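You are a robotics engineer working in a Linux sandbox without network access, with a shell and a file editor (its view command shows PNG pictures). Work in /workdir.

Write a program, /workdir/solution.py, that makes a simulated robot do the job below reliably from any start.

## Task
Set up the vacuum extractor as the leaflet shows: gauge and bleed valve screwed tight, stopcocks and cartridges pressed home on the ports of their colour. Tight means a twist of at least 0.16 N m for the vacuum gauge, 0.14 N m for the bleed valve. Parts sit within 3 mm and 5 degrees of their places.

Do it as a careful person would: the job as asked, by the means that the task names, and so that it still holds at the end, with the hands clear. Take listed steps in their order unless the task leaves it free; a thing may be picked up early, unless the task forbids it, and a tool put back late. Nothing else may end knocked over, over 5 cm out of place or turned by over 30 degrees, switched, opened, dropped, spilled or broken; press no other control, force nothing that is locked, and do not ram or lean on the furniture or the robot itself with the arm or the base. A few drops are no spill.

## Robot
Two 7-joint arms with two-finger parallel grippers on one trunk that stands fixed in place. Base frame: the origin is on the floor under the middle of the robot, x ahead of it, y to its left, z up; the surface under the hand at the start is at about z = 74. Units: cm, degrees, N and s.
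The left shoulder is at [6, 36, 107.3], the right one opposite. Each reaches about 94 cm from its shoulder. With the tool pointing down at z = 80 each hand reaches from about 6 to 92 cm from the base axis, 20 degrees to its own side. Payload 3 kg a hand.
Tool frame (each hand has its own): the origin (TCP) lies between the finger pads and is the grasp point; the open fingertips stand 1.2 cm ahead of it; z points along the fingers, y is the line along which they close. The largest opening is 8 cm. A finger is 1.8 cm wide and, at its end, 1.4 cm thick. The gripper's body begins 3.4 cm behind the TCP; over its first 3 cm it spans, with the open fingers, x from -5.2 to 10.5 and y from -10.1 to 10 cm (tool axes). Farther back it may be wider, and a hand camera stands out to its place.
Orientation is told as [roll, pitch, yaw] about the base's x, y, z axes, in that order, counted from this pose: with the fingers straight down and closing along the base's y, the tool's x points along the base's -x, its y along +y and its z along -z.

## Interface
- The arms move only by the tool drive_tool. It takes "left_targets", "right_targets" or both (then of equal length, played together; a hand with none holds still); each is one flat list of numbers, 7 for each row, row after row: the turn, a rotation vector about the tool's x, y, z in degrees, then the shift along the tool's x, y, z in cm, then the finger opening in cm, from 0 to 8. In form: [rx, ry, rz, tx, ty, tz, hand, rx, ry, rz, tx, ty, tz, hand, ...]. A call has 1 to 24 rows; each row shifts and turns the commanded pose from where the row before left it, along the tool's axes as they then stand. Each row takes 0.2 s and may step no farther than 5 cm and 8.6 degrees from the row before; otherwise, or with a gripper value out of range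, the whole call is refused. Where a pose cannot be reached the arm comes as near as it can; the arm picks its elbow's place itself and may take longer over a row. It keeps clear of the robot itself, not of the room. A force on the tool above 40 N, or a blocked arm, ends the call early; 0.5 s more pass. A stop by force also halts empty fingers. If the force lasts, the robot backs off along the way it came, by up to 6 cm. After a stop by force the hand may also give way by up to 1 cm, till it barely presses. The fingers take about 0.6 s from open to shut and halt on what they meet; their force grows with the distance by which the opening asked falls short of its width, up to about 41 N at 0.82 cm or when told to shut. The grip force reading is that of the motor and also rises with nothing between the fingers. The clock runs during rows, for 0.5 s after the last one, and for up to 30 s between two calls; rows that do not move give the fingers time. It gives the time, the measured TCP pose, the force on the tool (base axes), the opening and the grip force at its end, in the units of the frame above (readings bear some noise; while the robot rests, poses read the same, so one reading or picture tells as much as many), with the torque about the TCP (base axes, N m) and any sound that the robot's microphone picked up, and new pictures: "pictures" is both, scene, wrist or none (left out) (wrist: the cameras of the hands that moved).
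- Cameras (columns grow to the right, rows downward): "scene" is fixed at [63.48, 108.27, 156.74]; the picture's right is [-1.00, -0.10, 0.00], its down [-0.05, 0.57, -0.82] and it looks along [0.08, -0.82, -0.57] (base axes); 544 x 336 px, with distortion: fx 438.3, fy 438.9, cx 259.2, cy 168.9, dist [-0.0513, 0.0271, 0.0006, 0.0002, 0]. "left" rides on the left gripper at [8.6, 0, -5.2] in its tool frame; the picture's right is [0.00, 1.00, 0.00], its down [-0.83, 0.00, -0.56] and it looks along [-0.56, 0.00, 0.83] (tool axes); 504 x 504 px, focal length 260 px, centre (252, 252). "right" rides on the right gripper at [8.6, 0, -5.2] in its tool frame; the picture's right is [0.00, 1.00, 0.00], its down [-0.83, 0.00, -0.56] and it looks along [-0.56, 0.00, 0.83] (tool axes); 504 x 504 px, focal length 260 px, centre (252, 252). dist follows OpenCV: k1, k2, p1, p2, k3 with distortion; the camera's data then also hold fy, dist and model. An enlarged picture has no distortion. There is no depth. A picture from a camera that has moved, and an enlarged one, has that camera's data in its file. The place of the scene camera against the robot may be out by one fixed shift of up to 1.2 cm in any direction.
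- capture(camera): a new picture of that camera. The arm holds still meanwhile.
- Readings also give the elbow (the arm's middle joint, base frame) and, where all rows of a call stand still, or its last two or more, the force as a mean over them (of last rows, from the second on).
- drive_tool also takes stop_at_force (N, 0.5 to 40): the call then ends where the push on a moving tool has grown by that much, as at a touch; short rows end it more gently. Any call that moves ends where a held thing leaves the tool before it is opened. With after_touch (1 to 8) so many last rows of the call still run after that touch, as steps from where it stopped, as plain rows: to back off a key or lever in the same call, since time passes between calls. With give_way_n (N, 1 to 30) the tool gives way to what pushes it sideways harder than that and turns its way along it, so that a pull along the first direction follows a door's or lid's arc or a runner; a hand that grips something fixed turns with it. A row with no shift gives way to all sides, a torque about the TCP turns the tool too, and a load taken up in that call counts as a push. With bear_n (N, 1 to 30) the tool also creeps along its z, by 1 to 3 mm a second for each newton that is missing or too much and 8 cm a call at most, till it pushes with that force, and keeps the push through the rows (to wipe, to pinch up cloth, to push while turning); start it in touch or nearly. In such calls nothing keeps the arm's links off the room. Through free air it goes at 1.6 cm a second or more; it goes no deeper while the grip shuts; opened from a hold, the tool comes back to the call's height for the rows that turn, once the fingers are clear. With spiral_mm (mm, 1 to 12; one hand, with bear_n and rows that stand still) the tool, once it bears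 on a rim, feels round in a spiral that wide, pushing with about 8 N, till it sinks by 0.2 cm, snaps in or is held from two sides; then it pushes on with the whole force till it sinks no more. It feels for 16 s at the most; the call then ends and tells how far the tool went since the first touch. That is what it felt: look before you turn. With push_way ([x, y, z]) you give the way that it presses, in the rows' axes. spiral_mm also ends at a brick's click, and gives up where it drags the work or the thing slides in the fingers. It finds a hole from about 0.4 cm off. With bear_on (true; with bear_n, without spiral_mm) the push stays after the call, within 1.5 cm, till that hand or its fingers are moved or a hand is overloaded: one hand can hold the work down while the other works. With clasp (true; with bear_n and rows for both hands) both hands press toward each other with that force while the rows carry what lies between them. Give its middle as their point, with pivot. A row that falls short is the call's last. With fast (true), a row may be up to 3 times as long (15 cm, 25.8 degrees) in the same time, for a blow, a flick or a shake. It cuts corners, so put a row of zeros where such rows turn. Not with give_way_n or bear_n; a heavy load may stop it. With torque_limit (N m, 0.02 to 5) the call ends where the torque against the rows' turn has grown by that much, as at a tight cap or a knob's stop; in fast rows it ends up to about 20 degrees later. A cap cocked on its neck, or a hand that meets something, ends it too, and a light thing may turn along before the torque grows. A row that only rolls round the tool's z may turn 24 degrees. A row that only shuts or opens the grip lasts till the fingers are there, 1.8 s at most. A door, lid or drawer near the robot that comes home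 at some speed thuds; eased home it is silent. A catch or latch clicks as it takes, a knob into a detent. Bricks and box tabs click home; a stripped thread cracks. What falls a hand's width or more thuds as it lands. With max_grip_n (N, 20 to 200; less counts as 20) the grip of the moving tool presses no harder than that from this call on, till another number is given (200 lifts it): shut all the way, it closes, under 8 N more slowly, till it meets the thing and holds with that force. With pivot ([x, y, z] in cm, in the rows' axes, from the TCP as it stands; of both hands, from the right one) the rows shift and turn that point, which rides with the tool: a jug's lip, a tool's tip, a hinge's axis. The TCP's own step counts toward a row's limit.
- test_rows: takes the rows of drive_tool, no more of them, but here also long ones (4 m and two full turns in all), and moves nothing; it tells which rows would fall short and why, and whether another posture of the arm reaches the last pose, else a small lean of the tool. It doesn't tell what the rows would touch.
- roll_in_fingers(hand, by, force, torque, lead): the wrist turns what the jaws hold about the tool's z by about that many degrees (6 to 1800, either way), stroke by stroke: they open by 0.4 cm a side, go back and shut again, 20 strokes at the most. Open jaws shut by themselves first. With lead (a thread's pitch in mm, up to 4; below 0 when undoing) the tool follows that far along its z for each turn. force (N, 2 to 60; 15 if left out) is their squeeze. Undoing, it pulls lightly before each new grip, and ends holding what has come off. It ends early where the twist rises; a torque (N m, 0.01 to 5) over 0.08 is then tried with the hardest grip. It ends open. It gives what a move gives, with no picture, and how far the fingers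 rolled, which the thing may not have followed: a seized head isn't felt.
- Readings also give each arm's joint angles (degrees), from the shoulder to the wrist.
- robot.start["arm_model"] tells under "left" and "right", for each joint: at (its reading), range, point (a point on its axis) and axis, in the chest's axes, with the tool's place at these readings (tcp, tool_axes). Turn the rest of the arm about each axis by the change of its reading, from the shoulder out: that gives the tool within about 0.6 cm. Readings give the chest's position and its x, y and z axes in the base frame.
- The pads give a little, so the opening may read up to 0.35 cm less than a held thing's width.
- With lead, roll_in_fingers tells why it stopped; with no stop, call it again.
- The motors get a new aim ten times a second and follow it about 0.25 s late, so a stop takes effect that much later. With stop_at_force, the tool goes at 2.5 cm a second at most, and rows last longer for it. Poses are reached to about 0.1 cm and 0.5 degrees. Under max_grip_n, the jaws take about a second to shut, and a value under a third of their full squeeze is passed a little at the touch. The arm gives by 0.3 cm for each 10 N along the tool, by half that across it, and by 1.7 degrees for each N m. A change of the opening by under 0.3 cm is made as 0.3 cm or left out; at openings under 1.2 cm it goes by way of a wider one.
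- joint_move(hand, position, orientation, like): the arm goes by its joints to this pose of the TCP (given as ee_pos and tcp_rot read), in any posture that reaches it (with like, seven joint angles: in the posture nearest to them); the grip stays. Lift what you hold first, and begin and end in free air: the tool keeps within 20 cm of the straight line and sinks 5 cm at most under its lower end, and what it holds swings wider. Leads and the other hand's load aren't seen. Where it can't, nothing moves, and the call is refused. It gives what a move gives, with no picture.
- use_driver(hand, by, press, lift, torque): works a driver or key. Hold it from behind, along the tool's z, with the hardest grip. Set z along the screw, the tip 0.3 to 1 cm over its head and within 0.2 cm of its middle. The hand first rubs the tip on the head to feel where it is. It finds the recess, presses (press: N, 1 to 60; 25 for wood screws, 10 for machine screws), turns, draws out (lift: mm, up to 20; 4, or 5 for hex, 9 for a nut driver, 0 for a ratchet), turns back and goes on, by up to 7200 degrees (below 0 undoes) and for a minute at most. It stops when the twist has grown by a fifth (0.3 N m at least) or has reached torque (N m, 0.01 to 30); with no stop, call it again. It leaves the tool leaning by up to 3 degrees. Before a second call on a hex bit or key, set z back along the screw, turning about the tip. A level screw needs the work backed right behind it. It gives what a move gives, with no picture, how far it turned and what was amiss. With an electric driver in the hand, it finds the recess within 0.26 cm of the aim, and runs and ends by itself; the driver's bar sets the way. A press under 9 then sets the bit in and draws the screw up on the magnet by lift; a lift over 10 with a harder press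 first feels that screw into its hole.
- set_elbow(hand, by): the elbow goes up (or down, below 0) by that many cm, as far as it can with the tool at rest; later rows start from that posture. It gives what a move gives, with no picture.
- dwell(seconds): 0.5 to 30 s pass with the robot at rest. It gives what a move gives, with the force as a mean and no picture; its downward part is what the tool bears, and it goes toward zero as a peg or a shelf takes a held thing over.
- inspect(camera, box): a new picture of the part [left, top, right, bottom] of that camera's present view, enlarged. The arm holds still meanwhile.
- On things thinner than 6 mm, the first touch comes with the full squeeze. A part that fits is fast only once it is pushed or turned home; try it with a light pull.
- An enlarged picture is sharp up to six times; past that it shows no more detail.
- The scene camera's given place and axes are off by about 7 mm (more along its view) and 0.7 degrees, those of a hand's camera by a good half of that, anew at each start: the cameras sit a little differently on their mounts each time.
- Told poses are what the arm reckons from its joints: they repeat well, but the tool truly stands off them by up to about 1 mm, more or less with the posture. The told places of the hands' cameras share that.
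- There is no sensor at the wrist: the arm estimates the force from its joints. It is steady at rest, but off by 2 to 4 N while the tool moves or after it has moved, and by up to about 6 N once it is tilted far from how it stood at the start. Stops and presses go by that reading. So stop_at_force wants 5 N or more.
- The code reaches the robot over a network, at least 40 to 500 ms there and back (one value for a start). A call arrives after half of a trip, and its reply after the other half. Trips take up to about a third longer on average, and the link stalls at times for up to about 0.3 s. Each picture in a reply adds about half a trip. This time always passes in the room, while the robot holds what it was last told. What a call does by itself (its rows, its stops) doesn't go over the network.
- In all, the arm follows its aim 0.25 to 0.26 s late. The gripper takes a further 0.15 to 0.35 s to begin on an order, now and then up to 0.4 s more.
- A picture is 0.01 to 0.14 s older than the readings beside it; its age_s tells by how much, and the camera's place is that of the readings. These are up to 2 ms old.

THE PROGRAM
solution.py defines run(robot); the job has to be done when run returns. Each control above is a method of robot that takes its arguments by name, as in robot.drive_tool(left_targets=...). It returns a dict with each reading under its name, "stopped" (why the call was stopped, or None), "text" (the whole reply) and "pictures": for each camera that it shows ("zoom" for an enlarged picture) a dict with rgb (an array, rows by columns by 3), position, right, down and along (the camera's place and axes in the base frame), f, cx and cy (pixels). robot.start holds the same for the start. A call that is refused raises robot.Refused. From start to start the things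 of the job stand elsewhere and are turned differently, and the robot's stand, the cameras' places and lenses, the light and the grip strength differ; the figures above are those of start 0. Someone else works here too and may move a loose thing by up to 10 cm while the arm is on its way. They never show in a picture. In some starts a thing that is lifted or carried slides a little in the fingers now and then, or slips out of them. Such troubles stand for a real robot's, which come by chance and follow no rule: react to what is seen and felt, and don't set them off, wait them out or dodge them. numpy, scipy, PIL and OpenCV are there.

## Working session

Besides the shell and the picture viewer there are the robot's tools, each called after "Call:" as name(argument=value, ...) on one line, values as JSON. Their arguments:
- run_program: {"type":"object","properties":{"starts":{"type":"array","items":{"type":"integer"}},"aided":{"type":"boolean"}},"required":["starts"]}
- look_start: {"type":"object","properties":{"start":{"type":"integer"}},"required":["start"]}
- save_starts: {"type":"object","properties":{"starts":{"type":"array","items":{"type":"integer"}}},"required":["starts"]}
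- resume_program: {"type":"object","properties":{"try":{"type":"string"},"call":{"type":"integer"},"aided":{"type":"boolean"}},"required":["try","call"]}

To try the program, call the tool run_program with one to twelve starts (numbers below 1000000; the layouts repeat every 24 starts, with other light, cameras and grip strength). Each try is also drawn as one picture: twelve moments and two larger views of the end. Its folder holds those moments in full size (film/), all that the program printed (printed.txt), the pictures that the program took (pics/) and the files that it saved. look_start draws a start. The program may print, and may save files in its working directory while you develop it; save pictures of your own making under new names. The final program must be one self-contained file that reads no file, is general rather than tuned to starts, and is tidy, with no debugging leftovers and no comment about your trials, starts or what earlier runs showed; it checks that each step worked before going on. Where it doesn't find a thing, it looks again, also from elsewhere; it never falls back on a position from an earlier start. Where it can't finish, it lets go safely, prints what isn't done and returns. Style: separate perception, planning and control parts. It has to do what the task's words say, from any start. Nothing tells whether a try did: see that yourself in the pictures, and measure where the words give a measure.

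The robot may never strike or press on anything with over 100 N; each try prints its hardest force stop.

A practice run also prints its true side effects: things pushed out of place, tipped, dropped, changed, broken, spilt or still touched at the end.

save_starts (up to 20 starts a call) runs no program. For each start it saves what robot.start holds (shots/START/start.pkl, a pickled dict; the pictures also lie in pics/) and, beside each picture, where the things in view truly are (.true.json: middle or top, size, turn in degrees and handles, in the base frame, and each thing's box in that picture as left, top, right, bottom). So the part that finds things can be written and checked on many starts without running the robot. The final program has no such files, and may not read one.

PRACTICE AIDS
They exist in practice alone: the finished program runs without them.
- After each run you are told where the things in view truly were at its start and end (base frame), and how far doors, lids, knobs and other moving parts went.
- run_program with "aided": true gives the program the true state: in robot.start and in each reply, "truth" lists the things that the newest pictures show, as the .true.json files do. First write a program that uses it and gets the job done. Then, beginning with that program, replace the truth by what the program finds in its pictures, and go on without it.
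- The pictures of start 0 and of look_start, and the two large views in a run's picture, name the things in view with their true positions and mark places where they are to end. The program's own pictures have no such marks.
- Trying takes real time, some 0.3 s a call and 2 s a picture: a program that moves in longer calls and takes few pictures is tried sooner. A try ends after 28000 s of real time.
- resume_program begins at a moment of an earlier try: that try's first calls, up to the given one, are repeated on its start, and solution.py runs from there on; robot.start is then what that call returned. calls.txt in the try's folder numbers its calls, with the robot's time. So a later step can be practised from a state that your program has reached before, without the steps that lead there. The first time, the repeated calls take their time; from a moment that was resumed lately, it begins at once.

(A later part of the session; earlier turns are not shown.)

```bash
cd /workdir && cat src/1_geometry.py src/2_perception.py
```

```text
"""Sets up the vacuum extractor in the leaflet's order.

Steps: tank, rack, four tubes, lid, gauge and bleed valve, stopcocks, cartridges.
Sections: geometry, models, perception, planning, control, job.
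Units are cm, degrees, N and N m; a pose is a 4 x 4 matrix in the base frame.
"""
import itertools
from collections import namedtuple
from contextlib import suppress
from functools import cached_property, lru_cache
from operator import itemgetter

import cv2
import numpy as np
from scipy.spatial.transform import Rotation


class Trouble(Exception):
    """A step did not go as it should."""


class Moved(Trouble):
    """A thing has been found at another place, so what was planned for it no longer holds."""


class Impasse(Trouble):
    """Nothing is left to try."""


first = itemgetter(0)


# ======================================================================
# Geometry
# ======================================================================

def frame(x=0.0, y=0.0, z=0.0, yaw=0.0):
    pose = turn(0, 0, yaw)
    pose[:3, 3] = x, y, z
    return pose


def turn(rx, ry, rz):
    """The pose of a rotation vector."""
    pose = np.eye(4)
    pose[:3, :3] = Rotation.from_rotvec([rx, ry, rz], degrees=True).as_matrix()
    return pose


def rotvec(pose):
    return Rotation.from_matrix(pose[:3, :3]).as_rotvec(degrees=True)


def inv(pose):
    return np.linalg.inv(pose)


def apply(pose, points):
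    return np.asarray(points, float) @ pose[:3, :3].T + pose[:3, 3]


def moved(pose, shift):
    """The pose shifted along the base axes."""
    return frame(*shift) @ pose


def raised(pose, height):
    return moved(pose, (0, 0, height))


def yaw_of(pose):
    return bearing(pose[:, 0])


def tilt_of(pose):
    return float(np.degrees(np.arccos(np.clip(pose[2, 2], -1, 1))))


def upright(pose):
    return frame(*pose[:3, 3], yaw_of(pose))


def bearing(vector):
    return float(np.degrees(np.arctan2(vector[1], vector[0])))


def wrap(angle):
    return (angle + 180) % 360 - 180


def facing_like(pose, other):
    """The pose, turned end for end if it then faces more like the other."""
    return pose @ turn(0, 0, 180) if abs(wrap(yaw_of(pose) - yaw_of(other))) > 90 else pose


def level_distance(a, b):
    return float(np.linalg.norm((a - b)[:2, 3]))


def apart(a, b):
    """Distance and angle between two poses."""
    step = inv(a) @ b
    return float(np.linalg.norm(step[:3, 3])), float(np.linalg.norm(rotvec(step)))


FINGERS_DOWN = np.diag([-1.0, 1.0, -1.0, 1.0])


def tool_at(point, yaw=0.0, pitch=0.0):
    """A tool pose; with a pitch above 0 the fingers lean toward the camera's side."""
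    return frame(*point, yaw) @ turn(0, pitch, 0) @ FINGERS_DOWN


# ======================================================================
# Models of the things
# ======================================================================

class Shape:
    """A rigid thing in its own frame: the edges it shows and the room it takes."""

    def __init__(self):
        self.points = np.zeros((0, 3))
        self.tangents = np.zeros((0, 3))
        self.pillars = []
        self.domes = []
        self.solids = []
        self.lever = None

    def _edge(self, points, tangents):
        self.points = np.vstack([self.points, points])
        self.tangents = np.vstack([self.tangents, tangents])
        return self

    def ring(self, x, y, z, radius, count=24):
        angle = np.linspace(0, 2 * np.pi, count, endpoint=False)
        cos, sin, zero = np.cos(angle), np.sin(angle), np.zeros(count)
        return self._edge(np.c_[x + radius * cos, y + radius * sin, z + zero], np.c_[-sin, cos, zero])

    def line(self, start, end, spacing=0.5):
        start, span = np.array(start, float), np.subtract(end, start)
        length = np.linalg.norm(span)
        count = max(2, round(length / spacing))
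        share = (np.arange(count)[:, None] + 0.5) / count
        return self._edge(start + share * span, np.tile(span / length, (count, 1)))

    def rectangle(self, half_x, half_y, z, corner=0.2):
        for side in (-1, 1):
            self.line((corner - half_x, side * half_y, z), (half_x - corner, side * half_y, z))
            self.line((side * half_x, corner - half_y, z), (side * half_x, half_y - corner, z), 0.35)
        return self

    def pillar(self, x, y, radius, z0, z1):
        """The outline of an upright cylinder, which depends on where it is seen from."""
        self.pillars.append((x, y, radius, z0, z1))
        return self

    def dome(self, x, y, z, radius, side):
        """The outline of a ball's upper (side 1) or lower (side -1) half."""
        self.domes.append((x, y, z, radius, side))
        return self

    def cylinder(self, x, y, radius, z0, z1, opaque=True):
        self.solids.append((True, np.array([x, y, (z0 + z1) / 2]),
                            np.array([radius, radius, (z1 - z0) / 2]), opaque))
        return self

    def box(self, low, high, opaque=True):
        self.solids.append((False, np.add(low, high) / 2, np.abs(np.subtract(high, low)) / 2, opaque))
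        return self

    def joined(self, parts):
        """A new shape: this one with upright parts, given as (shape, (x, y, z))."""
        whole = Shape()
        for shape, (x, y, z) in [(self, (0, 0, 0)), *parts]:
            whole._edge(shape.points + (x, y, z), shape.tangents)
            whole.pillars += [(px + x, py + y, r, z0 + z, z1 + z) for px, py, r, z0, z1 in shape.pillars]
            whole.solids += [(kind, mid + (x, y, z), half, opaque) for kind, mid, half, opaque in shape.solids]
        return whole

    def edges(self, eye):
        """Points and tangents of the edges that the thing itself does not hide from the eye."""
        seen = Shape()._edge(self.points, self.tangents)
        for x, y, radius, z0, z1 in self.pillars:
            distance = np.hypot(eye[0] - x, eye[1] - y)
            if distance > 1.5 * radius:
                for angle in np.arctan2(eye[1] - y, eye[0] - x) + np.arccos(radius / distance) * np.array([-1, 1]):
                    px, py = x + radius * np.cos(angle), y + radius * np.sin(angle)
                    seen.line((px, py, z0), (px, py, z1), 0.15 if z1 - z0 < 3 else 0.3)
        for *middle, radius, side in self.domes:
            ray = eye - middle
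            across = np.array([-ray[1], ray[0], 0]) + 1e-9
            axes = np.array([across, np.cross(ray, across), ray])
            axes /= np.linalg.norm(axes, axis=1, keepdims=True)
            rim = Shape().ring(0, 0, radius ** 2 / np.linalg.norm(ray), radius, 32 if radius > 0.5 else 16)
            points, tangents = rim.points @ axes, rim.tangents @ axes
            half = side * points[:, 2] > 0
            seen._edge(middle + points[half], tangents[half])
        shown = ~self.hides(seen.points, eye, -0.03)
        return seen.points[shown], seen.tangents[shown]

    def hides(self, points, eye, margin):
        """Which of the points lie behind the opaque solids, grown by the margin."""
        ray = eye - points
        ray[np.abs(ray) < 1e-9] = 1e-9
        hidden = np.zeros(len(points), bool)
        for is_round, middle, half, opaque in self.solids:
            if not opaque:
                continue
            start, size = points - middle, half + margin
            low, high = (-size - start) / ray, (size - start) / ray
            enter, leave = np.minimum(low, high).max(1), np.maximum(low, high).min(1)
            if is_round:
                a, b = (ray[:, :2] ** 2).sum(1), (ray[:, :2] * start[:, :2]).sum(1)
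                root = np.sqrt(np.maximum(b * b - a * ((start[:, :2] ** 2).sum(1) - size[0] ** 2), 0))
                enter, leave = np.maximum(enter, (-b - root) / a), np.minimum(leave, (root - b) / a)
            hidden |= np.maximum(enter, 0) < np.minimum(leave, 1)
        return hidden

    @cached_property
    def bounds(self):
        middles, halves = (np.array([solid[k] for solid in self.solids]) for k in (1, 2))
        return (middles - halves).min(0), (middles + halves).max(0)

    @property
    def height(self):
        return self.bounds[1][2]

    @cached_property
    def corners(self):
        return np.array(list(itertools.product(*zip(*self.bounds))))

    def distance(self, points, from_above=False):
        """The least distance of the points from the solids; below 0 inside them and, from above, under them."""
        least = np.inf
        for is_round, middle, half, _ in self.solids:
            out = np.abs(points - middle) - half
            if from_above:
                out[:, 2] = points[:, 2] - middle[2] - half[2]
            if is_round:
                out = np.c_[np.linalg.norm((points - middle)[:, :2], axis=1) - half[0], out[:, 2]]
            gap = np.linalg.norm(np.maximum(out, 0), axis=1) + np.minimum(out.max(1), 0)
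            least = min(least, gap.min())
        return least

    def skin(self, spacing=0.5):
        """Points spread over the surface of the solids."""
        skin = []
        for is_round, middle, half, _ in self.solids:
            axes = [np.linspace(-h, h, int(np.ceil(2 * h / spacing)) + 1) for h in half]
            grid = np.stack(np.meshgrid(*axes), -1).reshape(-1, 3)
            grid = grid[np.isclose(np.abs(grid), half).any(1)]
            if is_round:
                grid[:, :2] /= np.maximum(np.linalg.norm(grid[:, :2], axis=1) / half[0], 1)[:, None]
            skin.append(middle + grid)
        return np.vstack(skin)


BENCH = 74.0
# The free part of the bench lies between its front edge and the leaflet.
FRONT, BACK = 52.0, 94.0
# Where a hand's camera sits on its tool.
MOUNT = frame(8.6, 0, -5.2) @ turn(0, -34.1, 0) @ turn(0, 0, 90)
# Long things lie along their own x and face their own -y; z = 0 is their foot.
PORTS = (-6.6, -2.8, 2.8, 6.6)
BOSSES = {"gauge": -10.4, "valve": 10.4}
SLOTS = (-6.75, -2.25, 2.25, 6.75)
COLOURS = ("red", "yellow", "green", "blue")
TANK_RIM = 11.7
TANK_FLOOR = 1.0
RACK_BASE = 0.4
RACK_SHELF = 6.0
LID_UNDERSIDE = 2.4
LID_TOP = 3.4
SOCKET_TOP = 4.4
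BOSS_TOP = 5.2
STOPCOCK_FOOT = 3.65
CARTRIDGE_FOOT = 6.25
STEM = 1.05
# The width of each thing where it is gripped, and the opening with which the fingers pass over it.
WIDTH = {"tank": 0.6, "rack": 1.4, "lid": 6.9, "tube": 1.6, "gauge": 4.0, "valve": 2.6, "stopcock": 1.2,
         "cartridge": 1.55}
OPENING = {"tank": 2.4, "rack": 2.5, "lid": 7.9, "tube": 2.5, "gauge": 5.0, "valve": 3.6, "stopcock": 2.1,
           "cartridge": 3.0}


def feet_shape():
    """The tank's feet, which show more sharply than its glass."""
    shape = Shape()
    for x, y in itertools.product((-10, 10), (-2.8, 2.8)):
        shape.ring(x, y, 0.1, 0.795, 32)
    return shape


def tank_shape():
    shape = feet_shape().rectangle(12.15, 4.16, 11.57)
    for x, y in itertools.product((-1, 1), repeat=2):
        shape.line((12.1 * x, 4.1 * y, 0.5), (12.1 * x, 4.1 * y, 11), 1.0)
    for side in (-1, 1):
        shape.line((-3, -4.2, 2.25 + 0.67 * side), (3, -4.2, 2.25 + 0.67 * side), 0.4)
        shape.line((3 * side, -4.2, 1.6), (3 * side, -4.2, 2.9), 0.3)
        shape.box((-12.2, 3.6 * side, 0), (12.2, 4.2 * side, TANK_RIM), False)
        shape.box((11.6 * side, -4.2, 0), (12.2 * side, 4.2, TANK_RIM), False)
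    return shape.box((-12.2, -4.2, 0), (12.2, 4.2, TANK_FLOOR), False)


def rack_shape():
    shape = Shape().rectangle(11.455, 3.47, 0.34, 0.6).box((-11.45, -3.47, 0), (11.45, 3.47, 0.34))
    for z in (1.79, RACK_SHELF):
        shape.rectangle(9.0, 1.6, z).box((-9, -1.6, z - 0.4), (9, 1.6, z))
        for x in PORTS:
            shape.ring(x, 0, z, 0.848)
    shape.ring(0, 0, 10.1, 0.55).pillar(0, 0, 0.7, 6.1, 9.9)
    return shape.cylinder(0, 0, 0.7, 0, 10.05)


def lid_shape():
    shape = Shape().rectangle(12.18, 4.195, 3.27).rectangle(12.18, 4.195, 2.55)
    shape.box((-12.18, -4.195, 2.55), (12.18, 4.195, 3.27))
    for x in PORTS:
        shape.ring(x, 0, 3.43, 1.187, 40).ring(x, 0, SOCKET_TOP, 0.652)
        shape.cylinder(x, 0, 0.65, LID_TOP, SOCKET_TOP)
    for x in BOSSES.values():
        shape.ring(x, 0, BOSS_TOP, 1.095, 32).ring(x, 0, BOSS_TOP, 0.62).ring(x, 0, LID_TOP, 1.1, 32)
        shape.pillar(x, 0, 1.095, LID_TOP, BOSS_TOP).cylinder(x, 0, 1.095, LID_TOP - 0.1, BOSS_TOP)
    for x, y in itertools.product((-11.1, 11.1), (-3.15, 3.15)):
        shape.cylinder(x, y, 0.4, 0, LID_UNDERSIDE)
    return shape


def tube_shape():
    shape = Shape().ring(0, 0, 7.34, 0.82, 32).ring(0, 0, 8.94, 0.82, 32).ring(0, 0, 9.66, 0.8)
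    shape.pillar(0, 0, 0.82, 7.34, 8.94).pillar(0, 0, 0.8, 0.8, 7.3).dome(0, 0, 0.47, 0.8, -1)
    return shape.cylinder(0, 0, 0.82, 7.34, 8.94).cylinder(0, 0, 0.8, 0, 9.7, False)


def gauge_shape():
    shape = Shape().ring(0, 0, 3.9, 1.8, 64).ring(0, 0, 3.87, 1.89, 40).pillar(0, 0, 1.99, 2.24, 3.65)
    shape.ring(0, 0, 2.06, 1.95, 40).ring(0, 0, 1.88, 1.78, 40).ring(0, 0, 1.07, 0.68)
    shape.pillar(0, 0, 0.49, 0.2, STEM).ring(0, 0, 0.09, 0.49).ring(0, 0, 0, 0.39, 16)
    shape.cylinder(0, 0, 1.96, 1.95, 3.75).cylinder(0, 0, 1.8, 1.88, 3.88)
    return shape.cylinder(0, 0, 0.7, STEM, 1.88).cylinder(0, 0, 0.48, 0, STEM)


def valve_shape():
    shape = Shape().ring(0, 0, 3.67, 1.22, 48).pillar(0, 0, 1.283, 2.15, 3.55).ring(0, 0, 2.13, 1.274, 32)
    shape.pillar(0, 0, 0.496, 0.2, STEM).ring(0, 0, 0.1, 0.5).ring(0, 0, 1.14, 0.8).pillar(0, 0, 0.79, 1.2, 2.0)
    return shape.cylinder(0, 0, 1.25, 2.05, 3.66).cylinder(0, 0, 0.8, STEM, 2.05).cylinder(0, 0, 0.49, 0, STEM)


def stopcock_shape():
    shape = Shape().ring(0, 0, 3.49, 0.622, 32).ring(0, 0, 3.49, 0.323, 16).ring(0, 0, 0.864, 0.622, 32)
    shape.pillar(0, 0, 0.62, 0.9, 3.4).ring(0, 0, 0.05, 0.177, 16).pillar(0, 0, 0.184, 0.1, 0.7)
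    shape.cylinder(0, 0, 0.615, 0.8, 3.49).cylinder(0, 0, 0.18, 0, 0.8)
    shape.pillar(0, -1.2, 0.215, 1.07, 2.69).ring(0, -1.2, 2.69, 0.215, 16).ring(0, -1.2, 1.07, 0.215, 16)
    shape.dome(0, -1.2, 2.59, 0.21, 1).dome(0, -1.2, 1.17, 0.21, -1)
    shape.lever = (0, -1.2, 1.9)
    return shape.cylinder(0, -1.2, 0.215, 1.07, 2.69).box((-0.28, -1.0, 1.4), (0.28, -0.5, 1.95))


def cartridge_shape():
    shape = Shape().ring(0, 0, 7.4, 1.046, 40).ring(0, 0, 7.4, 0.655).ring(0, 0, 7.21, 1.054, 32)
    shape.ring(0, 0, 4.82, 0.794, 32).ring(0, 0, 6.61, 0.804, 32).ring(0, 0, 1.17, 0.77).ring(0, 0, 0.06, 0.18, 16)
    shape.pillar(0, 0, 0.794, 4.82, 6.6).pillar(0, 0, 0.77, 1.2, 4.8).pillar(0, 0, 0.185, 0.1, 0.7)
    return shape.cylinder(0, 0, 0.77, 1.1, 7.2).cylinder(0, 0, 1.045, 7.2, 7.4).cylinder(0, 0, 0.18, 0, 1.1)


def holder_shape(half_x, half_y, height):
    shape = Shape().rectangle(half_x, half_y, height).rectangle(half_x, half_y, 0.02)
    return shape.box((-half_x, -half_y, -0.5), (half_x, half_y, height))


def hand_shape(opening):
    """The gripper in its tool frame."""
    shape = Shape().box((-1.9, -10, -6), (1.9, 10, -3.45)).box((-2.6, -10.2, -12), (2.6, 10.2, -6))
    shape.box((-5.2, -1.7, -8.5), (-2.5, 1.7, -4.5)).cylinder(0, 0, 4.6, -24, -11, False)
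    shape.box((6.9, -1.5, -6.4), (10.5, 1.5, -4.2), False).box((2.6, -1.5, -8.5), (11.2, 1.5, -6.4), False)
< truncated lines 377-626 >
...pose, reach, frames):
    """Weighted linear equations for the small motions, in the frames, that lay the shape on the picture."""
    points, tangents = view.edges(shape, pose)
    if len(points) == 0:
        return np.zeros((0, 6 * len(frames))), np.zeros(0)
    normals = view.normals(points, tangents)
    offsets, contrast = edge_offsets(view, view.project(points), normals, reach)
    weight = np.sqrt(np.clip((contrast - 1.5) / 8, 0, 1) / (1 + (offsets / max(0.6, reach / 4)) ** 2))
    local = (points - view.eye) @ view.pose[:3, :3]
    pull = np.c_[normals, -(normals * local[:, :2]).sum(1) / local[:, 2]] * (view.focal / local[:, 2:])
    pull = pull @ view.pose[:3, :3].T
    columns = []
    for about in frames:
        columns += [pull @ about[:3, :3], np.cross(points - about[:3, 3], pull) @ about[:3, :3] * np.pi / 180]
    weight /= EDGE_NOISE
    return np.hstack(columns) * weight[:, None], offsets * weight


def twist(motion):
    return frame(*motion[:3]) @ turn(*motion[3:])


# The error of one edge point in pixels, allowing for neighbours that err alike.
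EDGE_NOISE = 2.5
# How far a pose is trusted: along x, y, z and about x, y, z.
STANDING = (3, 3, 0.06, 0.1, 0.1, 20)
LOOSE = (3, 3, 3, 30, 30, 30)


def fit(views, shape, guess, trust, slack=0.25, about=None):
    """The pose that lays the shape's edges on the pictures', from a guess that is off by up to the slack."""
    about = upright(guess) if about is None else about
    prior = np.diag(1 / np.array(trust, float))
    motion, pose = np.zeros(6), guess
    for share in (1, 1, 0.6, 0.6, 0.3, 0.3, 0.15, 0.1, 0, 0):
        blocks = [edge_equations(view, shape, pose, max(2.5, share * slack * view.scale(pose[:3, 3])),
                                 [about @ frame(*motion[:3])]) for view in views]
        matrix = np.vstack([block[0] for block in blocks] + [prior])
        wanted = np.concatenate([block[1] for block in blocks] + [-prior @ motion])
        motion = motion + np.linalg.lstsq(matrix, wanted, rcond=None)[0]
        pose = about @ twist(motion) @ inv(about) @ guess
    return pose


def edge_marks(views, shape, pose):
    """For each edge point of the shape that shows, how well its picture bears it out: 1 at best."""
    marks = [np.zeros(0)]
    for view in views:
        points, tangents = view.edges(shape, pose)
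        if len(points):
            seen = cv2.remap(view.field(), np.float32(view.project(points))[None], None, cv2.INTER_LINEAR)[0]
            marks.append((seen * doubled(view.normals(points, tangents))).sum(1))
    return np.concatenate(marks)


def agreement(views, shape, pose):
    """The share, roughly, of the shape's edges that the pictures bear out."""
    marks = edge_marks(views, shape, pose)
    return float(marks.sum() / max(len(marks), 30))


def lever_spin(views, shape, pose):
    """The angle by which the pictures clearly show a part's lever to be turned from the pose."""
    def evidence(spin):
        turned = pose @ turn(0, 0, spin)
        if apply(turned, shape.lever)[2] < BENCH - 0.05:
            return -np.inf
        return (edge_marks(views, shape, turned) - 0.3).sum() + 2.5 * (spin == 0)

    return max(range(0, 360, 4), key=evidence)


def standing(pose):
    return frame(*pose[:2, 3], BENCH, yaw_of(pose))


def best_fit(views, shape, guesses, trust, slack, about=None):
    """The agreement and the pose of the best fit; the first guess has the benefit of the doubt."""
    poses = [fit(views, shape, guess, trust, slack, about) for guess in guesses]
    marks = [agreement(views, shape, pose) for pose in poses]
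    pose = poses[np.argmax(np.add(marks, 0.05 * (np.arange(len(marks)) == 0)))]
    if shape.lever and (spin := lever_spin(views, shape, pose)):
        pose = fit(views, shape, pose @ turn(0, 0, spin), trust, slack / 3, about)
    return agreement(views, shape, pose), pose


def fit_standing(view, shape, pose):
    """Agreement and pose of a thing that stands on the bench within about 2 cm of a pose."""
    pose = standing(pose)
    rough = candidates([view], shape, spun(pose, range(-5, 6)), (2, 2), 0.2)[0]
    return best_fit([view], shape, [pose, rough], STANDING, 0.25)


def fit_uncalibrated(view, shape, pose):
    """Agreement and pose of a standing thing as a camera shows it whose place may be off in any direction."""
    rough = candidates([view], shape, spun(pose, range(-4, 5)), (4.8, 4.8, 2.1), 0.3, 3)
    return best_fit([view], shape, rough, (3, 3, 1, 1, 1, 20), 0.4)


def fit_held(view, shape, pose, tool):
    """Agreement and pose of a part that may have slid, swung and turned between the pads."""
    def guesses(angles, spans, steps, count, alike=10):
        poses = [tool @ turn(*rotation) @ inv(tool) @ pose for rotation in itertools.product(*angles)]
        return candidates([view], shape, poses, spans, steps, count, (tool @ turn(0, -55, 0))[:3, [0, 2, 1]].T, alike)

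    rocked = guesses(((0, -1, 1, -2, 2), (0,), (0,)), (0.25, 0.2, 0.2), (0.05, 0.2, 0.04), 2)
    swung = guesses(((0,), np.arange(-15, 15.1, 1.5), (0,)), (1.4, 1.4, 0.15), (0.08, 0.2, 0.05), 8)
    best = best_fit([view], shape, [*rocked, pose, *swung], (0.3, 0.08, 0.3, 1, 3, 1.5), 0.15, tool)
    if best[0] > 0.65:
        return best
    turned = guesses(((0, -3, 3), range(-24, 25, 4), range(-12, 13, 2)), (1.2, 1.2, 0.15), 0.15, 6, 4)
    other = best_fit([view], shape, turned, (0.3, 0.08, 0.3, 2, 3, 3), 0.15, tool)
    return other if other[0] > best[0] + 0.12 else best


def search_bench(view, shape, middle, spans):
    """Where on the bench a thing that faces the robot shows best: (agreement, pose), the best first."""
    found = []
    for rough in candidates([view], shape, spun(frame(*middle, BENCH), range(-170, -9, 4)), spans, 0.55, 12):
        near = candidates([view], shape, spun(rough, np.arange(-4, 4.1, 1.33)), (0.6, 0.6), 0.15)
        found.append(best_fit([view], shape, near, (3, 3, 0.2, 0.2, 0.2, 20), 0.3))
    return sorted(found, key=first, reverse=True)


def calibrate(groups, shape, poses):
    """The correction of a hand camera's mount, from groups of views of one standing thing.

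    The views of a group differ only by a turn of the wrist. The poses are the thing's as each
    view shows it by the told mount. Gives the correction and the thing's pose.
    """
    views = [view for group in groups for view in group]
    seen = [inv(view.told) @ pose for view, pose in zip(views, poses)]
    corners = np.array(list(itertools.product((-8, 8), (-3, 3), (0, 6))), float)
    start = frame(*np.mean([pose[:2, 3] for pose in poses], 0), BENCH, yaw_of(poses[0]))
    trust = np.r_[[0.6] * 3, [0.6] * 3, 5, 5, 0.01, 0.1, 0.1, 20, ([0.04] * 3 + [0.06] * 3) * len(groups)]
    values = np.zeros(len(trust))
    for reach in (None, None, 8, 5, 4, 3, 2.5, 2.5, 2.5):
        correction, pose = twist(values[:6]), start @ twist(values[6:12])
        matrix, wanted = [np.diag(1 / trust)], [-values / trust]
        for index, group in enumerate(groups):
            columns = np.r_[:12, 12 + 6 * index:18 + 6 * index]
            there = pose @ twist(values[columns[12:]])
            for view in group:
                view.pose = view.told @ correction
                frames = [view.pose, there, there]
                if reach is None:
                    shown = apply(view.pose @ seen[views.index(view)], corners)
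                    block, error = point_equations(apply(there, corners), shown, frames)
                else:
                    block, error = edge_equations(view, shape, there, reach, frames)
                rows = np.zeros((len(error), len(values)))
                rows[:, columns] = block * np.repeat([-1, 1, 1], 6)
                matrix.append(rows)
                wanted.append(error)
        values = values + np.linalg.lstsq(np.vstack(matrix), np.concatenate(wanted), rcond=None)[0]
    return twist(values[:6]), start @ twist(values[6:12])


def point_equations(points, targets, frames):
    """Linear equations for the small motions, in the frames, that bring points onto targets."""
    pull, spots = np.tile(np.eye(3), (len(points), 1)) / 0.15, np.repeat(points, 3, 0)
    columns = []
    for about in frames:
        columns += [pull @ about[:3, :3], np.cross(spots - about[:3, 3], pull) @ about[:3, :3] * np.pi / 180]
    return np.hstack(columns), (targets - points).ravel() / 0.15


HUES = {"red": 2, "yellow": 46, "green": 145, "blue": 225}


def hue_masks(rgb):
    """For each strong colour, the pixels that have it."""
    hue, saturation, value = cv2.split(cv2.cvtColor(np.float32(rgb) / 255, cv2.COLOR_RGB2HSV))
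    return {name: (saturation > 0.36) & (value > 0.1) & (np.abs(wrap(hue - own)) < 25) for name, own in HUES.items()}


def colour_name(colours):
    """The name of the strong colour that most of the samples have, or None."""
    if len(colours) == 0:
        return None
    votes = {name: mask.mean() for name, mask in hue_masks(colours[None]).items()}
    name = max(votes, key=votes.get)
    return name if votes[name] > 0.4 else None


def ring_colour(view, pose, x, z, radius):
    return colour_name(view.colours(apply(pose, Shape().ring(x, 0, z, radius).points)))


# For each small part: the height of its most telling patch, that patch's tones beside the part's colour,
# and the tilts in which the part comes to rest on the bench.
TELLTALE = {"tube": (8.15, ("white",), (0, 90, 180)), "gauge": (2.4, ("white", "yellow"), (50, 90, 180)),
            "valve": (2.6, ("black",), (69, 180)), "stopcock": (2.3, (), (90, 180)),
            "cartridge": (5.7, (), (87, 180))}


# The height and the radius of the ring on which a part shows its colour; the gauge's stem is of yellow brass.
COLOURED = {"stopcock": (3.1, 0.5), "cartridge": (5.7, 0.7), "gauge": (0.9, 0.4)}


def part_colour(view, part, pose):
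    return ring_colour(view, pose, 0, *COLOURED[part.kind])


def colour_fits(views, part, pose):
    """Tells that no picture shows another colour there than the part's own, if it has one."""
    return part.colour is None or all(part_colour(view, part, pose) in (None, part.colour) for view in views)


def telltales(view, part, things, count):
    """Points where the picture has a lost part's tones and no known thing accounts for them; the likeliest first."""
    x, y = np.meshgrid(np.arange(FRONT + 1, BACK + 2, 0.25), np.arange(-60, 60, 0.25))
    points = np.dstack([x, y, np.full(x.shape, BENCH + 1)])
    pixels = np.float32(view.project(points))
    rgb = cv2.remap(view.smooth, pixels, None, cv2.INTER_LINEAR, borderMode=cv2.BORDER_REPLICATE)
    grey = rgb.mean(2)
    around = cv2.medianBlur(np.uint8(grey), 61) + 1.0
    patch, ground = (cv2.morphologyEx(grey, cv2.MORPH_OPEN, np.ones((size, size), np.uint8)) for size in (4, 17))
    masks = {**hue_masks(rgb), "black": grey < 0.55 * around,
             "white": np.clip(3 * (patch / np.maximum(ground, around) - 1.08), 0, 1)}
    weight = np.max([masks[tone] for tone in TELLTALE[part.kind][1] or (part.colour,)], axis=0).astype(np.float32)
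    weight *= ((pixels > 0) & (pixels < view.size - 1)).all(2)
    marked = weight > 0
    supports = [thing for thing in things if thing.kind in (*STOCK, "lid")]
    blind = view.screens[:1] + screens_of(thing for thing in things if thing not in supports)
    weight[marked] *= np.where(hidden(points[marked], view.eye, screens_of(supports), 0.2), 0.2, 1)
    weight[marked] *= ~hidden(points[marked], view.eye, blind, 0.35)
    distance = np.hypot(x - part.pose[0, 3], y - part.pose[1, 3])
    weight = cv2.GaussianBlur(weight, (0, 0), 2.5) / (1 + (distance / 25) ** 2)
    found = []
    while len(found) < count and weight.max() > 0.025:
        best = points[np.unravel_index(weight.argmax(), weight.shape)]
        weight[np.linalg.norm(points - best, axis=2) < 3.5] = 0
        ray = np.linspace(best, view.eye, 60)
        found.append(ray[np.argmin(hidden(ray, view.eye, screens_of(supports), 0.0))])
    return found


def refine(views, shape, guesses, height, spins=(0,), axes=np.eye(3)):
    """Agreement and pose of the fit from each rough guess at a thing that may lie in any way."""
    for guess in guesses:
        near = candidates(views, shape, tipped(guess, height, (0, 4, 8), 4, spins), (0.2, 0.2, 0.4), (0.1, 0.1, 0.2),
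                          1, axes)
        yield best_fit(views, shape, near, LOOSE, 0.25, guess @ frame(0, 0, height))


def fit_fallen(views, part, point, eye):
    """Agreements and poses of a small part whose telling patch lies on the line from the point to the eye."""
    height, _, rests = TELLTALE[part.kind]
    ray = (eye - point) / np.linalg.norm(eye - point)
    axes = Rotation.align_vectors([ray], [(0, 0, 1)])[0].as_matrix().T
    skin, span = part.shape.skin(), 2 if part.kind == "gauge" else 1
    spins = (0, 90, 180, 270) if part.shape.lever else (0,)
    guesses = []
    for tilts, step, depth, count in ((rests, 6, 0, 3), (range(0, 181, 15), 15, part.shape.height / 3, 6)):
        poses = tipped(frame(*point) @ frame(0, 0, -height), height, tilts, step, spins)
        poses = [moved(pose, ray * (depth + (point[2] - 1 - apply(pose, skin)[:, 2].min()) / ray[2])) for pose in poses]
        guesses += candidates(views, part.shape, poses, (span, span, depth + 0.3), (0.2, 0.2, 0.3), count, axes, 20)
    return refine(views, part.shape, guesses, height, axes=axes)


# The angles by which the long parts may come to rest rolled about their length.
ROLLS = {"lid": (0, 20, -20), "rack": (0, 20, -20, 45, -45, 75, -75, 106, -106)}


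def fit_askew(views, shape, guesses):
    """Agreements and poses of a long part that lies within about 1 cm and 10 degrees of one of the guesses."""
    middle = shape.height / 2
    near = [candidates(views, shape, tipped(guess, middle, (0, 5, 10), 5, (-4, 0, 4)), (0.8, 0.8, 1.2), 0.4)[0]
            for guess in guesses]
    return sorted(refine(views, shape, near, middle, (0, -2, 2)), key=first, reverse=True)


def search_askew(views, part):
    """Agreements and poses of a long part that has come down near its last place, perhaps on top of something."""
    shape, skin, guesses = part.shape, part.shape.skin(1.0), []
    for roll in ROLLS[part.kind]:
        rolled = turn(roll, 0, 0) @ frame(z=-shape.height / 2)
        poses = [upright(part.pose) @ turn(0, 0, yaw) @ turn(0, pitch, 0) @ rolled
                 for yaw in range(-88, 89, 8) for pitch in (0, 10, -10, 20, -20, 32, -32)]
        poses = [raised(pose, BENCH + 6 - apply(pose, skin)[:, 2].min()) for pose in poses]
        guesses += candidates(views, shape, poses, (14, 14, 6), 1.2, 3, alike=25)
    return fit_askew(views, shape, guesses)


def fit_perched(views, part, spot):
    """Agreement and pose of a part that stands at a spot, however it is turned there."""
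    rough = candidates(views, part.shape, [spot], (0.3, 0.3, 0.8), 0.1, 2)
    return best_fit(views, part.shape, [spot, *rough], (0.3, 0.3, 0.4, 2, 2, 10), 0.2)
```

```bash
cd /workdir && sed -n 372,470p src/1_geometry.py; sed -n 1,162p src/2_perception.py
```

```text
def hand_shape(opening):
    """The gripper in its tool frame."""
    shape = Shape().box((-1.9, -10, -6), (1.9, 10, -3.45)).box((-2.6, -10.2, -12), (2.6, 10.2, -6))
    shape.box((-5.2, -1.7, -8.5), (-2.5, 1.7, -4.5)).cylinder(0, 0, 4.6, -24, -11, False)
    shape.box((6.9, -1.5, -6.4), (10.5, 1.5, -4.2), False).box((2.6, -1.5, -8.5), (11.2, 1.5, -6.4), False)
    for side in (-1, 1):
        for half_x, inner, outer, z0, z1 in ((0.9, 0, 1.42, -0.6, 1.17), (0.95, 0.85, 1.75, -1.1, -0.6),
                                             (1.0, 1.1, 2.15, -1.7, -1.1), (1.05, 1.05, 2.55, -3.45, -1.7)):
            shape.box((-half_x, side * (opening / 2 + inner), z0), (half_x, side * (opening / 2 + outer), z1))
    return shape


SHAPES = {"tank": tank_shape(), "rack": rack_shape(), "lid": lid_shape(), "tube": tube_shape(),
          "gauge": gauge_shape(), "valve": valve_shape(), "stopcock": stopcock_shape(),
          "cartridge": cartridge_shape(),
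          "tube holder": holder_shape(8.8, 2.06, 3.42), "fitting holder": holder_shape(4.75, 1.75, 1.65),
          "stopcock holder": holder_shape(8.22, 1.48, 1.4), "cartridge holder": holder_shape(8.78, 2.03, 3.6)}

# What each holder is delivered with: kind, and the place of its foot.
STOCK = {"tube holder": [("tube", (x, 0, 0.5)) for x in SLOTS],
         "fitting holder": [("gauge", (-3, 0, 0.6)), ("valve", (3, 0, 0.6))],
         "stopcock holder": [("stopcock", (x, 0, 0.63)) for x in SLOTS],
         "cartridge holder": [("cartridge", (x, 0, 0.52)) for x in SLOTS]}
SLOT_RADIUS = {"tube holder": 0.87, "fitting holder": 0.55, "stopcock holder": 0.25, "cartridge holder": 0.83}


class Thing:
    """A thing with its place; it rides with its carrier (a thing or an arm), if it has one."""

    def __init__(self, kind, pose, carrier=None):
        self.kind, self.shape, self.colour = kind, SHAPES[kind], None
        self.carrier, self.local, self.load = None, pose, []
        # The carrier it came on, the grips that failed on it, and whether it is missing, or snapped or screwed fast.
        self.home, self.bad_holds, self.lost, self.fast = carrier, [], False, False
        self.put(pose, carrier)

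    def __str__(self):
        return f"{self.colour} {self.kind}" if self.colour else self.kind

    @property
    def pose(self):
        return self.local if self.carrier is None else self.carrier.pose @ self.local

    @pose.setter
    def pose(self, pose):
        self.local = pose if self.carrier is None else inv(self.carrier.pose) @ pose

    def put(self, pose, carrier):
        if self.carrier is not None:
            self.carrier.load.remove(self)
        if carrier is not None:
            carrier.load.append(self)
        self.carrier = carrier
        self.pose = pose

    def points(self, spacing=0.5):
        return apply(self.pose, self.shape.skin(spacing))

    @property
    def root(self):
        """The thing that stands on the bench and bears this one."""
        return self.carrier.root if isinstance(self.carrier, Thing) else self

    @property
    def family(self):
        """The thing and all that rides with it."""
        return [self] + [thing for part in self.load for thing in part.family]

    @property
    def whole(self):
        """The shape with all that rides with it."""
        return self.shape.joined([(part.whole, part.local[:3, 3]) for part in self.load])


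class Seat(namedtuple("Seat", "base spot depth push play")):
    """A place for a part's foot, at a spot in the frame of a base.

    The part goes down by the depth from the seat's mouth, under the push; no more than the play may then be left.
    """

    @property
    def pose(self):
        return self.base.pose @ self.spot


# The depth, push and play of each part's seat in the extractor.
ENTRY = {"rack": (TANK_RIM - TANK_FLOOR, 8, 0.25), "tube": (RACK_SHELF - RACK_BASE, 6, 0.3),
         "lid": (LID_UNDERSIDE, 10, 0.25), "gauge": (STEM, 6, 0.8), "valve": (STEM, 6, 0.7),
         "stopcock": (0.75, 8, 0.45), "cartridge": (0.9, 12, 0.72)}


def free_slots(part):
    """The empty seats for a part in the holder that it came in."""
    holder = part.home
    stock = STOCK[holder.kind] if holder else ()
    return [Seat(holder, frame(x, y, z), holder.shape.height - z, 6, 0.25) for kind, (x, y, z) in stock
            if kind == part.kind and all(abs(other.local[0, 3] - x) > 1 for other in holder.load)]


# ======================================================================
# Perception
# ======================================================================

class View:
    """A picture with its camera, and the things known to stand in the way."""

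    def __init__(self, picture, correction, screens=()):
        self.rgb = picture["rgb"]
        self.smooth = cv2.GaussianBlur(self.rgb.astype(np.float32), (0, 0), 0.8)
        self.told = camera_pose(picture)
        self.pose = self.told @ correction
        self.focal = picture["f"]
        self.centre = np.array([picture["cx"], picture["cy"]]) - 0.5
        self.size = np.array(self.rgb.shape[1::-1])
        self.screens = list(screens)
        self.fields = {}

    @property
    def eye(self):
        return self.pose[:3, 3]

    def project(self, points):
        local = (points - self.eye) @ self.pose[:3, :3]
        return self.centre + self.focal * local[..., :2] / np.maximum(local[..., 2:], 0.1)

    def normals(self, points, tangents):
        along = self.project(points + 0.01 * tangents) - self.project(points)
        along /= np.linalg.norm(along, axis=-1, keepdims=True) + 1e-12
        return np.stack([-along[..., 1], along[..., 0]], -1)

    def scale(self, point):
        """Pixels per cm at a point."""
        return self.focal / max(1.0, (point - self.eye) @ self.pose[:3, 2])

    def shows(self, points):
        pixels = self.project(points)
        return ((pixels > 3) & (pixels < self.size - 4)).all(1) & ~hidden(points, self.eye, self.screens)

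    def edges(self, shape, pose):
        """The edge points of a shape that show in this picture, with their tangents."""
        points, tangents = shape.edges(apply(inv(pose), self.eye))
        points, tangents = apply(pose, points), tangents @ pose[:3, :3].T
        shown = self.shows(points)
        return points[shown], tangents[shown]

    def field(self, blur=0.0):
        """Edge directions as doubled angles; the length saturates at 1 with the contrast."""
        if not self.fields:
            gx, gy = (cv2.Sobel(self.smooth, cv2.CV_32F, *order, scale=1 / 8) for order in ((1, 0), (0, 1)))
            field = np.dstack([(gx * gx - gy * gy).sum(2), (2 * gx * gy).sum(2)])
            power = np.linalg.norm(field, axis=2, keepdims=True)
            self.fields[0] = field / (power + max(6.0, 10 * float(np.median(power))))
        blur = round(2 * blur) / 2
        if blur not in self.fields:
            self.fields[blur] = cv2.GaussianBlur(self.fields[0], (0, 0), blur)
        return self.fields[blur]

    def colours(self, points):
        """The colours at those of the points that show."""
        pixels = np.rint(self.project(points[self.shows(points)])).astype(int)
        return self.smooth[pixels[:, 1], pixels[:, 0]]


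def hidden(points, eye, screens, margin=0.04):
    """Which of the points lie behind one of the screens, given as (shape, pose)."""
    behind = np.zeros(len(points), bool)
    for shape, pose in screens:
        back = inv(pose)
        behind |= shape.hides(apply(back, points), apply(back, eye), margin)
    return behind


def screens_of(things):
    return [(thing.shape, thing.pose) for thing in things]


def camera_pose(picture):
    pose = frame(*picture["position"])
    axes = np.column_stack([picture["right"], picture["down"], picture["along"]])
    pose[:3, :3] = Rotation.from_matrix(axes).as_matrix()
    return pose


def sweep(view, shape, pose, shifts, blur, most=160):
    """How well the picture's edges agree with the shape, for each shift of its pose."""
    points, tangents = view.edges(shape, pose)
    if len(points) < 8:
        return np.zeros(len(shifts))
    some = np.unique(np.linspace(0, len(points) - 1, most).astype(int))
    points, tangents = points[some], tangents[some]
    axes = view.pose[:3, :3]
    local, offsets = np.float32((points - view.eye) @ axes), np.float32(shifts @ axes)
    zoom = np.float32(view.focal) / np.maximum(offsets[:, 2:] + local[:, 2], np.float32(0.1))
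    u, v = ((offsets[:, k:k + 1] + local[:, k]) * zoom + np.float32(view.centre[k]) for k in (0, 1))
    seen = cv2.remap(view.field(blur), u, v, cv2.INTER_LINEAR).reshape(len(shifts), -1)
    return seen @ np.float32(doubled(view.normals(points, tangents))).ravel() / len(points)


def doubled(directions):
    return np.c_[directions[:, 0] ** 2 - directions[:, 1] ** 2, 2 * directions.prod(1)]


def candidates(views, shape, poses, spans, steps, count=1, axes=np.eye(3), alike=10):
    """Those of the poses, each shifted along the axes within the spans, that agree best with the pictures.

    Of neighbours that differ by less than the angle alike, only the best is given.
    """
    steps = np.broadcast_to(steps, len(spans))
    ranges = (np.arange(-limit, limit + 1) for limit in np.rint(spans / steps))
    grid = np.stack(np.meshgrid(*ranges), -1).reshape(-1, len(spans))
    shifts = grid * steps @ axes[:len(spans)]
    blurs = [0.45 * steps[0] * view.scale(apply(poses[0], shape.points.mean(0))) for view in views]
    scores = np.array([sum(sweep(view, shape, pose, shifts, blur) for view, blur in zip(views, blurs))
                       for pose in poses])
    turns = Rotation.from_matrix(np.array(poses)[:, :3, :3])
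    found = []
    for _ in range(count):
        row, column = np.unravel_index(scores.argmax(), scores.shape)
        found.append(moved(poses[row], shifts[column]))
        similar = np.degrees((turns[row].inv() * turns).magnitude()) <= alike
        scores[np.ix_(similar, np.linalg.norm(grid - grid[column], axis=1) < 2.5 + alike // 30)] = -np.inf
    return found


def spun(pose, angles):
    """The pose turned about the upright through its origin, by each of the angles."""
    return [frame(*pose[:3, 3], angle) @ frame(*-pose[:3, 3]) @ pose for angle in angles]


def tipped(pose, height, tilts, step, spins=(0,)):
    """The pose tipped to all sides by each tilt, about the point of its axis at that height, and spun."""
    pivot = frame(0, 0, height)
    return [pose @ pivot @ turn(tilt * np.cos(side), tilt * np.sin(side), 0) @ turn(0, 0, spin) @ inv(pivot)
            for tilt in tilts for spin in spins
            for side in np.linspace(0, 2 * np.pi, max(1, round(360 * np.sin(np.radians(tilt)) / step)), False)]


def edge_offsets(view, pixels, normals, reach):
    """Where the picture's edge lies along each normal (pixels), and its contrast."""
    steps = np.arange(-reach - 1, reach + 1.01, 0.5)
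    profile = 0
    for side in (-2, 0, 2):
        spots = pixels[:, None] + steps[:, None] * normals[:, None] + side * (normals[:, None, ::-1] * (-1, 1))
        profile = profile + cv2.remap(view.smooth, spots.astype(np.float32), None, cv2.INTER_CUBIC,
                                      borderMode=cv2.BORDER_REPLICATE) / 3
    slope = np.linalg.norm(profile[:, 2:] - profile[:, :-2], axis=2)
    before, middle, after, steps = slope[:, :-2], slope[:, 1:-1], slope[:, 2:], steps[2:-2]
    merit = np.where((middle >= before) & (middle > after), middle, 0) * np.exp(-(steps / reach) ** 2)
    best = (np.arange(len(pixels)), merit.argmax(1))
    bend = np.minimum(before[best] - 2 * middle[best] + after[best], -1e-6)
    offsets = steps[best[1]] + np.clip(0.25 * (before[best] - after[best]) / bend, -0.5, 0.5)
    return offsets, np.where(merit[best] > 0, middle[best], 0)


def edge_equations(view, shape, pose, reach, frames):
    """Weighted linear equations for the small motions, in the frames, that lay the shape on the picture."""
    points, tangents = view.edges(shape, pose)
    if len(points) == 0:
        return np.zeros((0, 6 * len(frames))), np.zeros(0)
```

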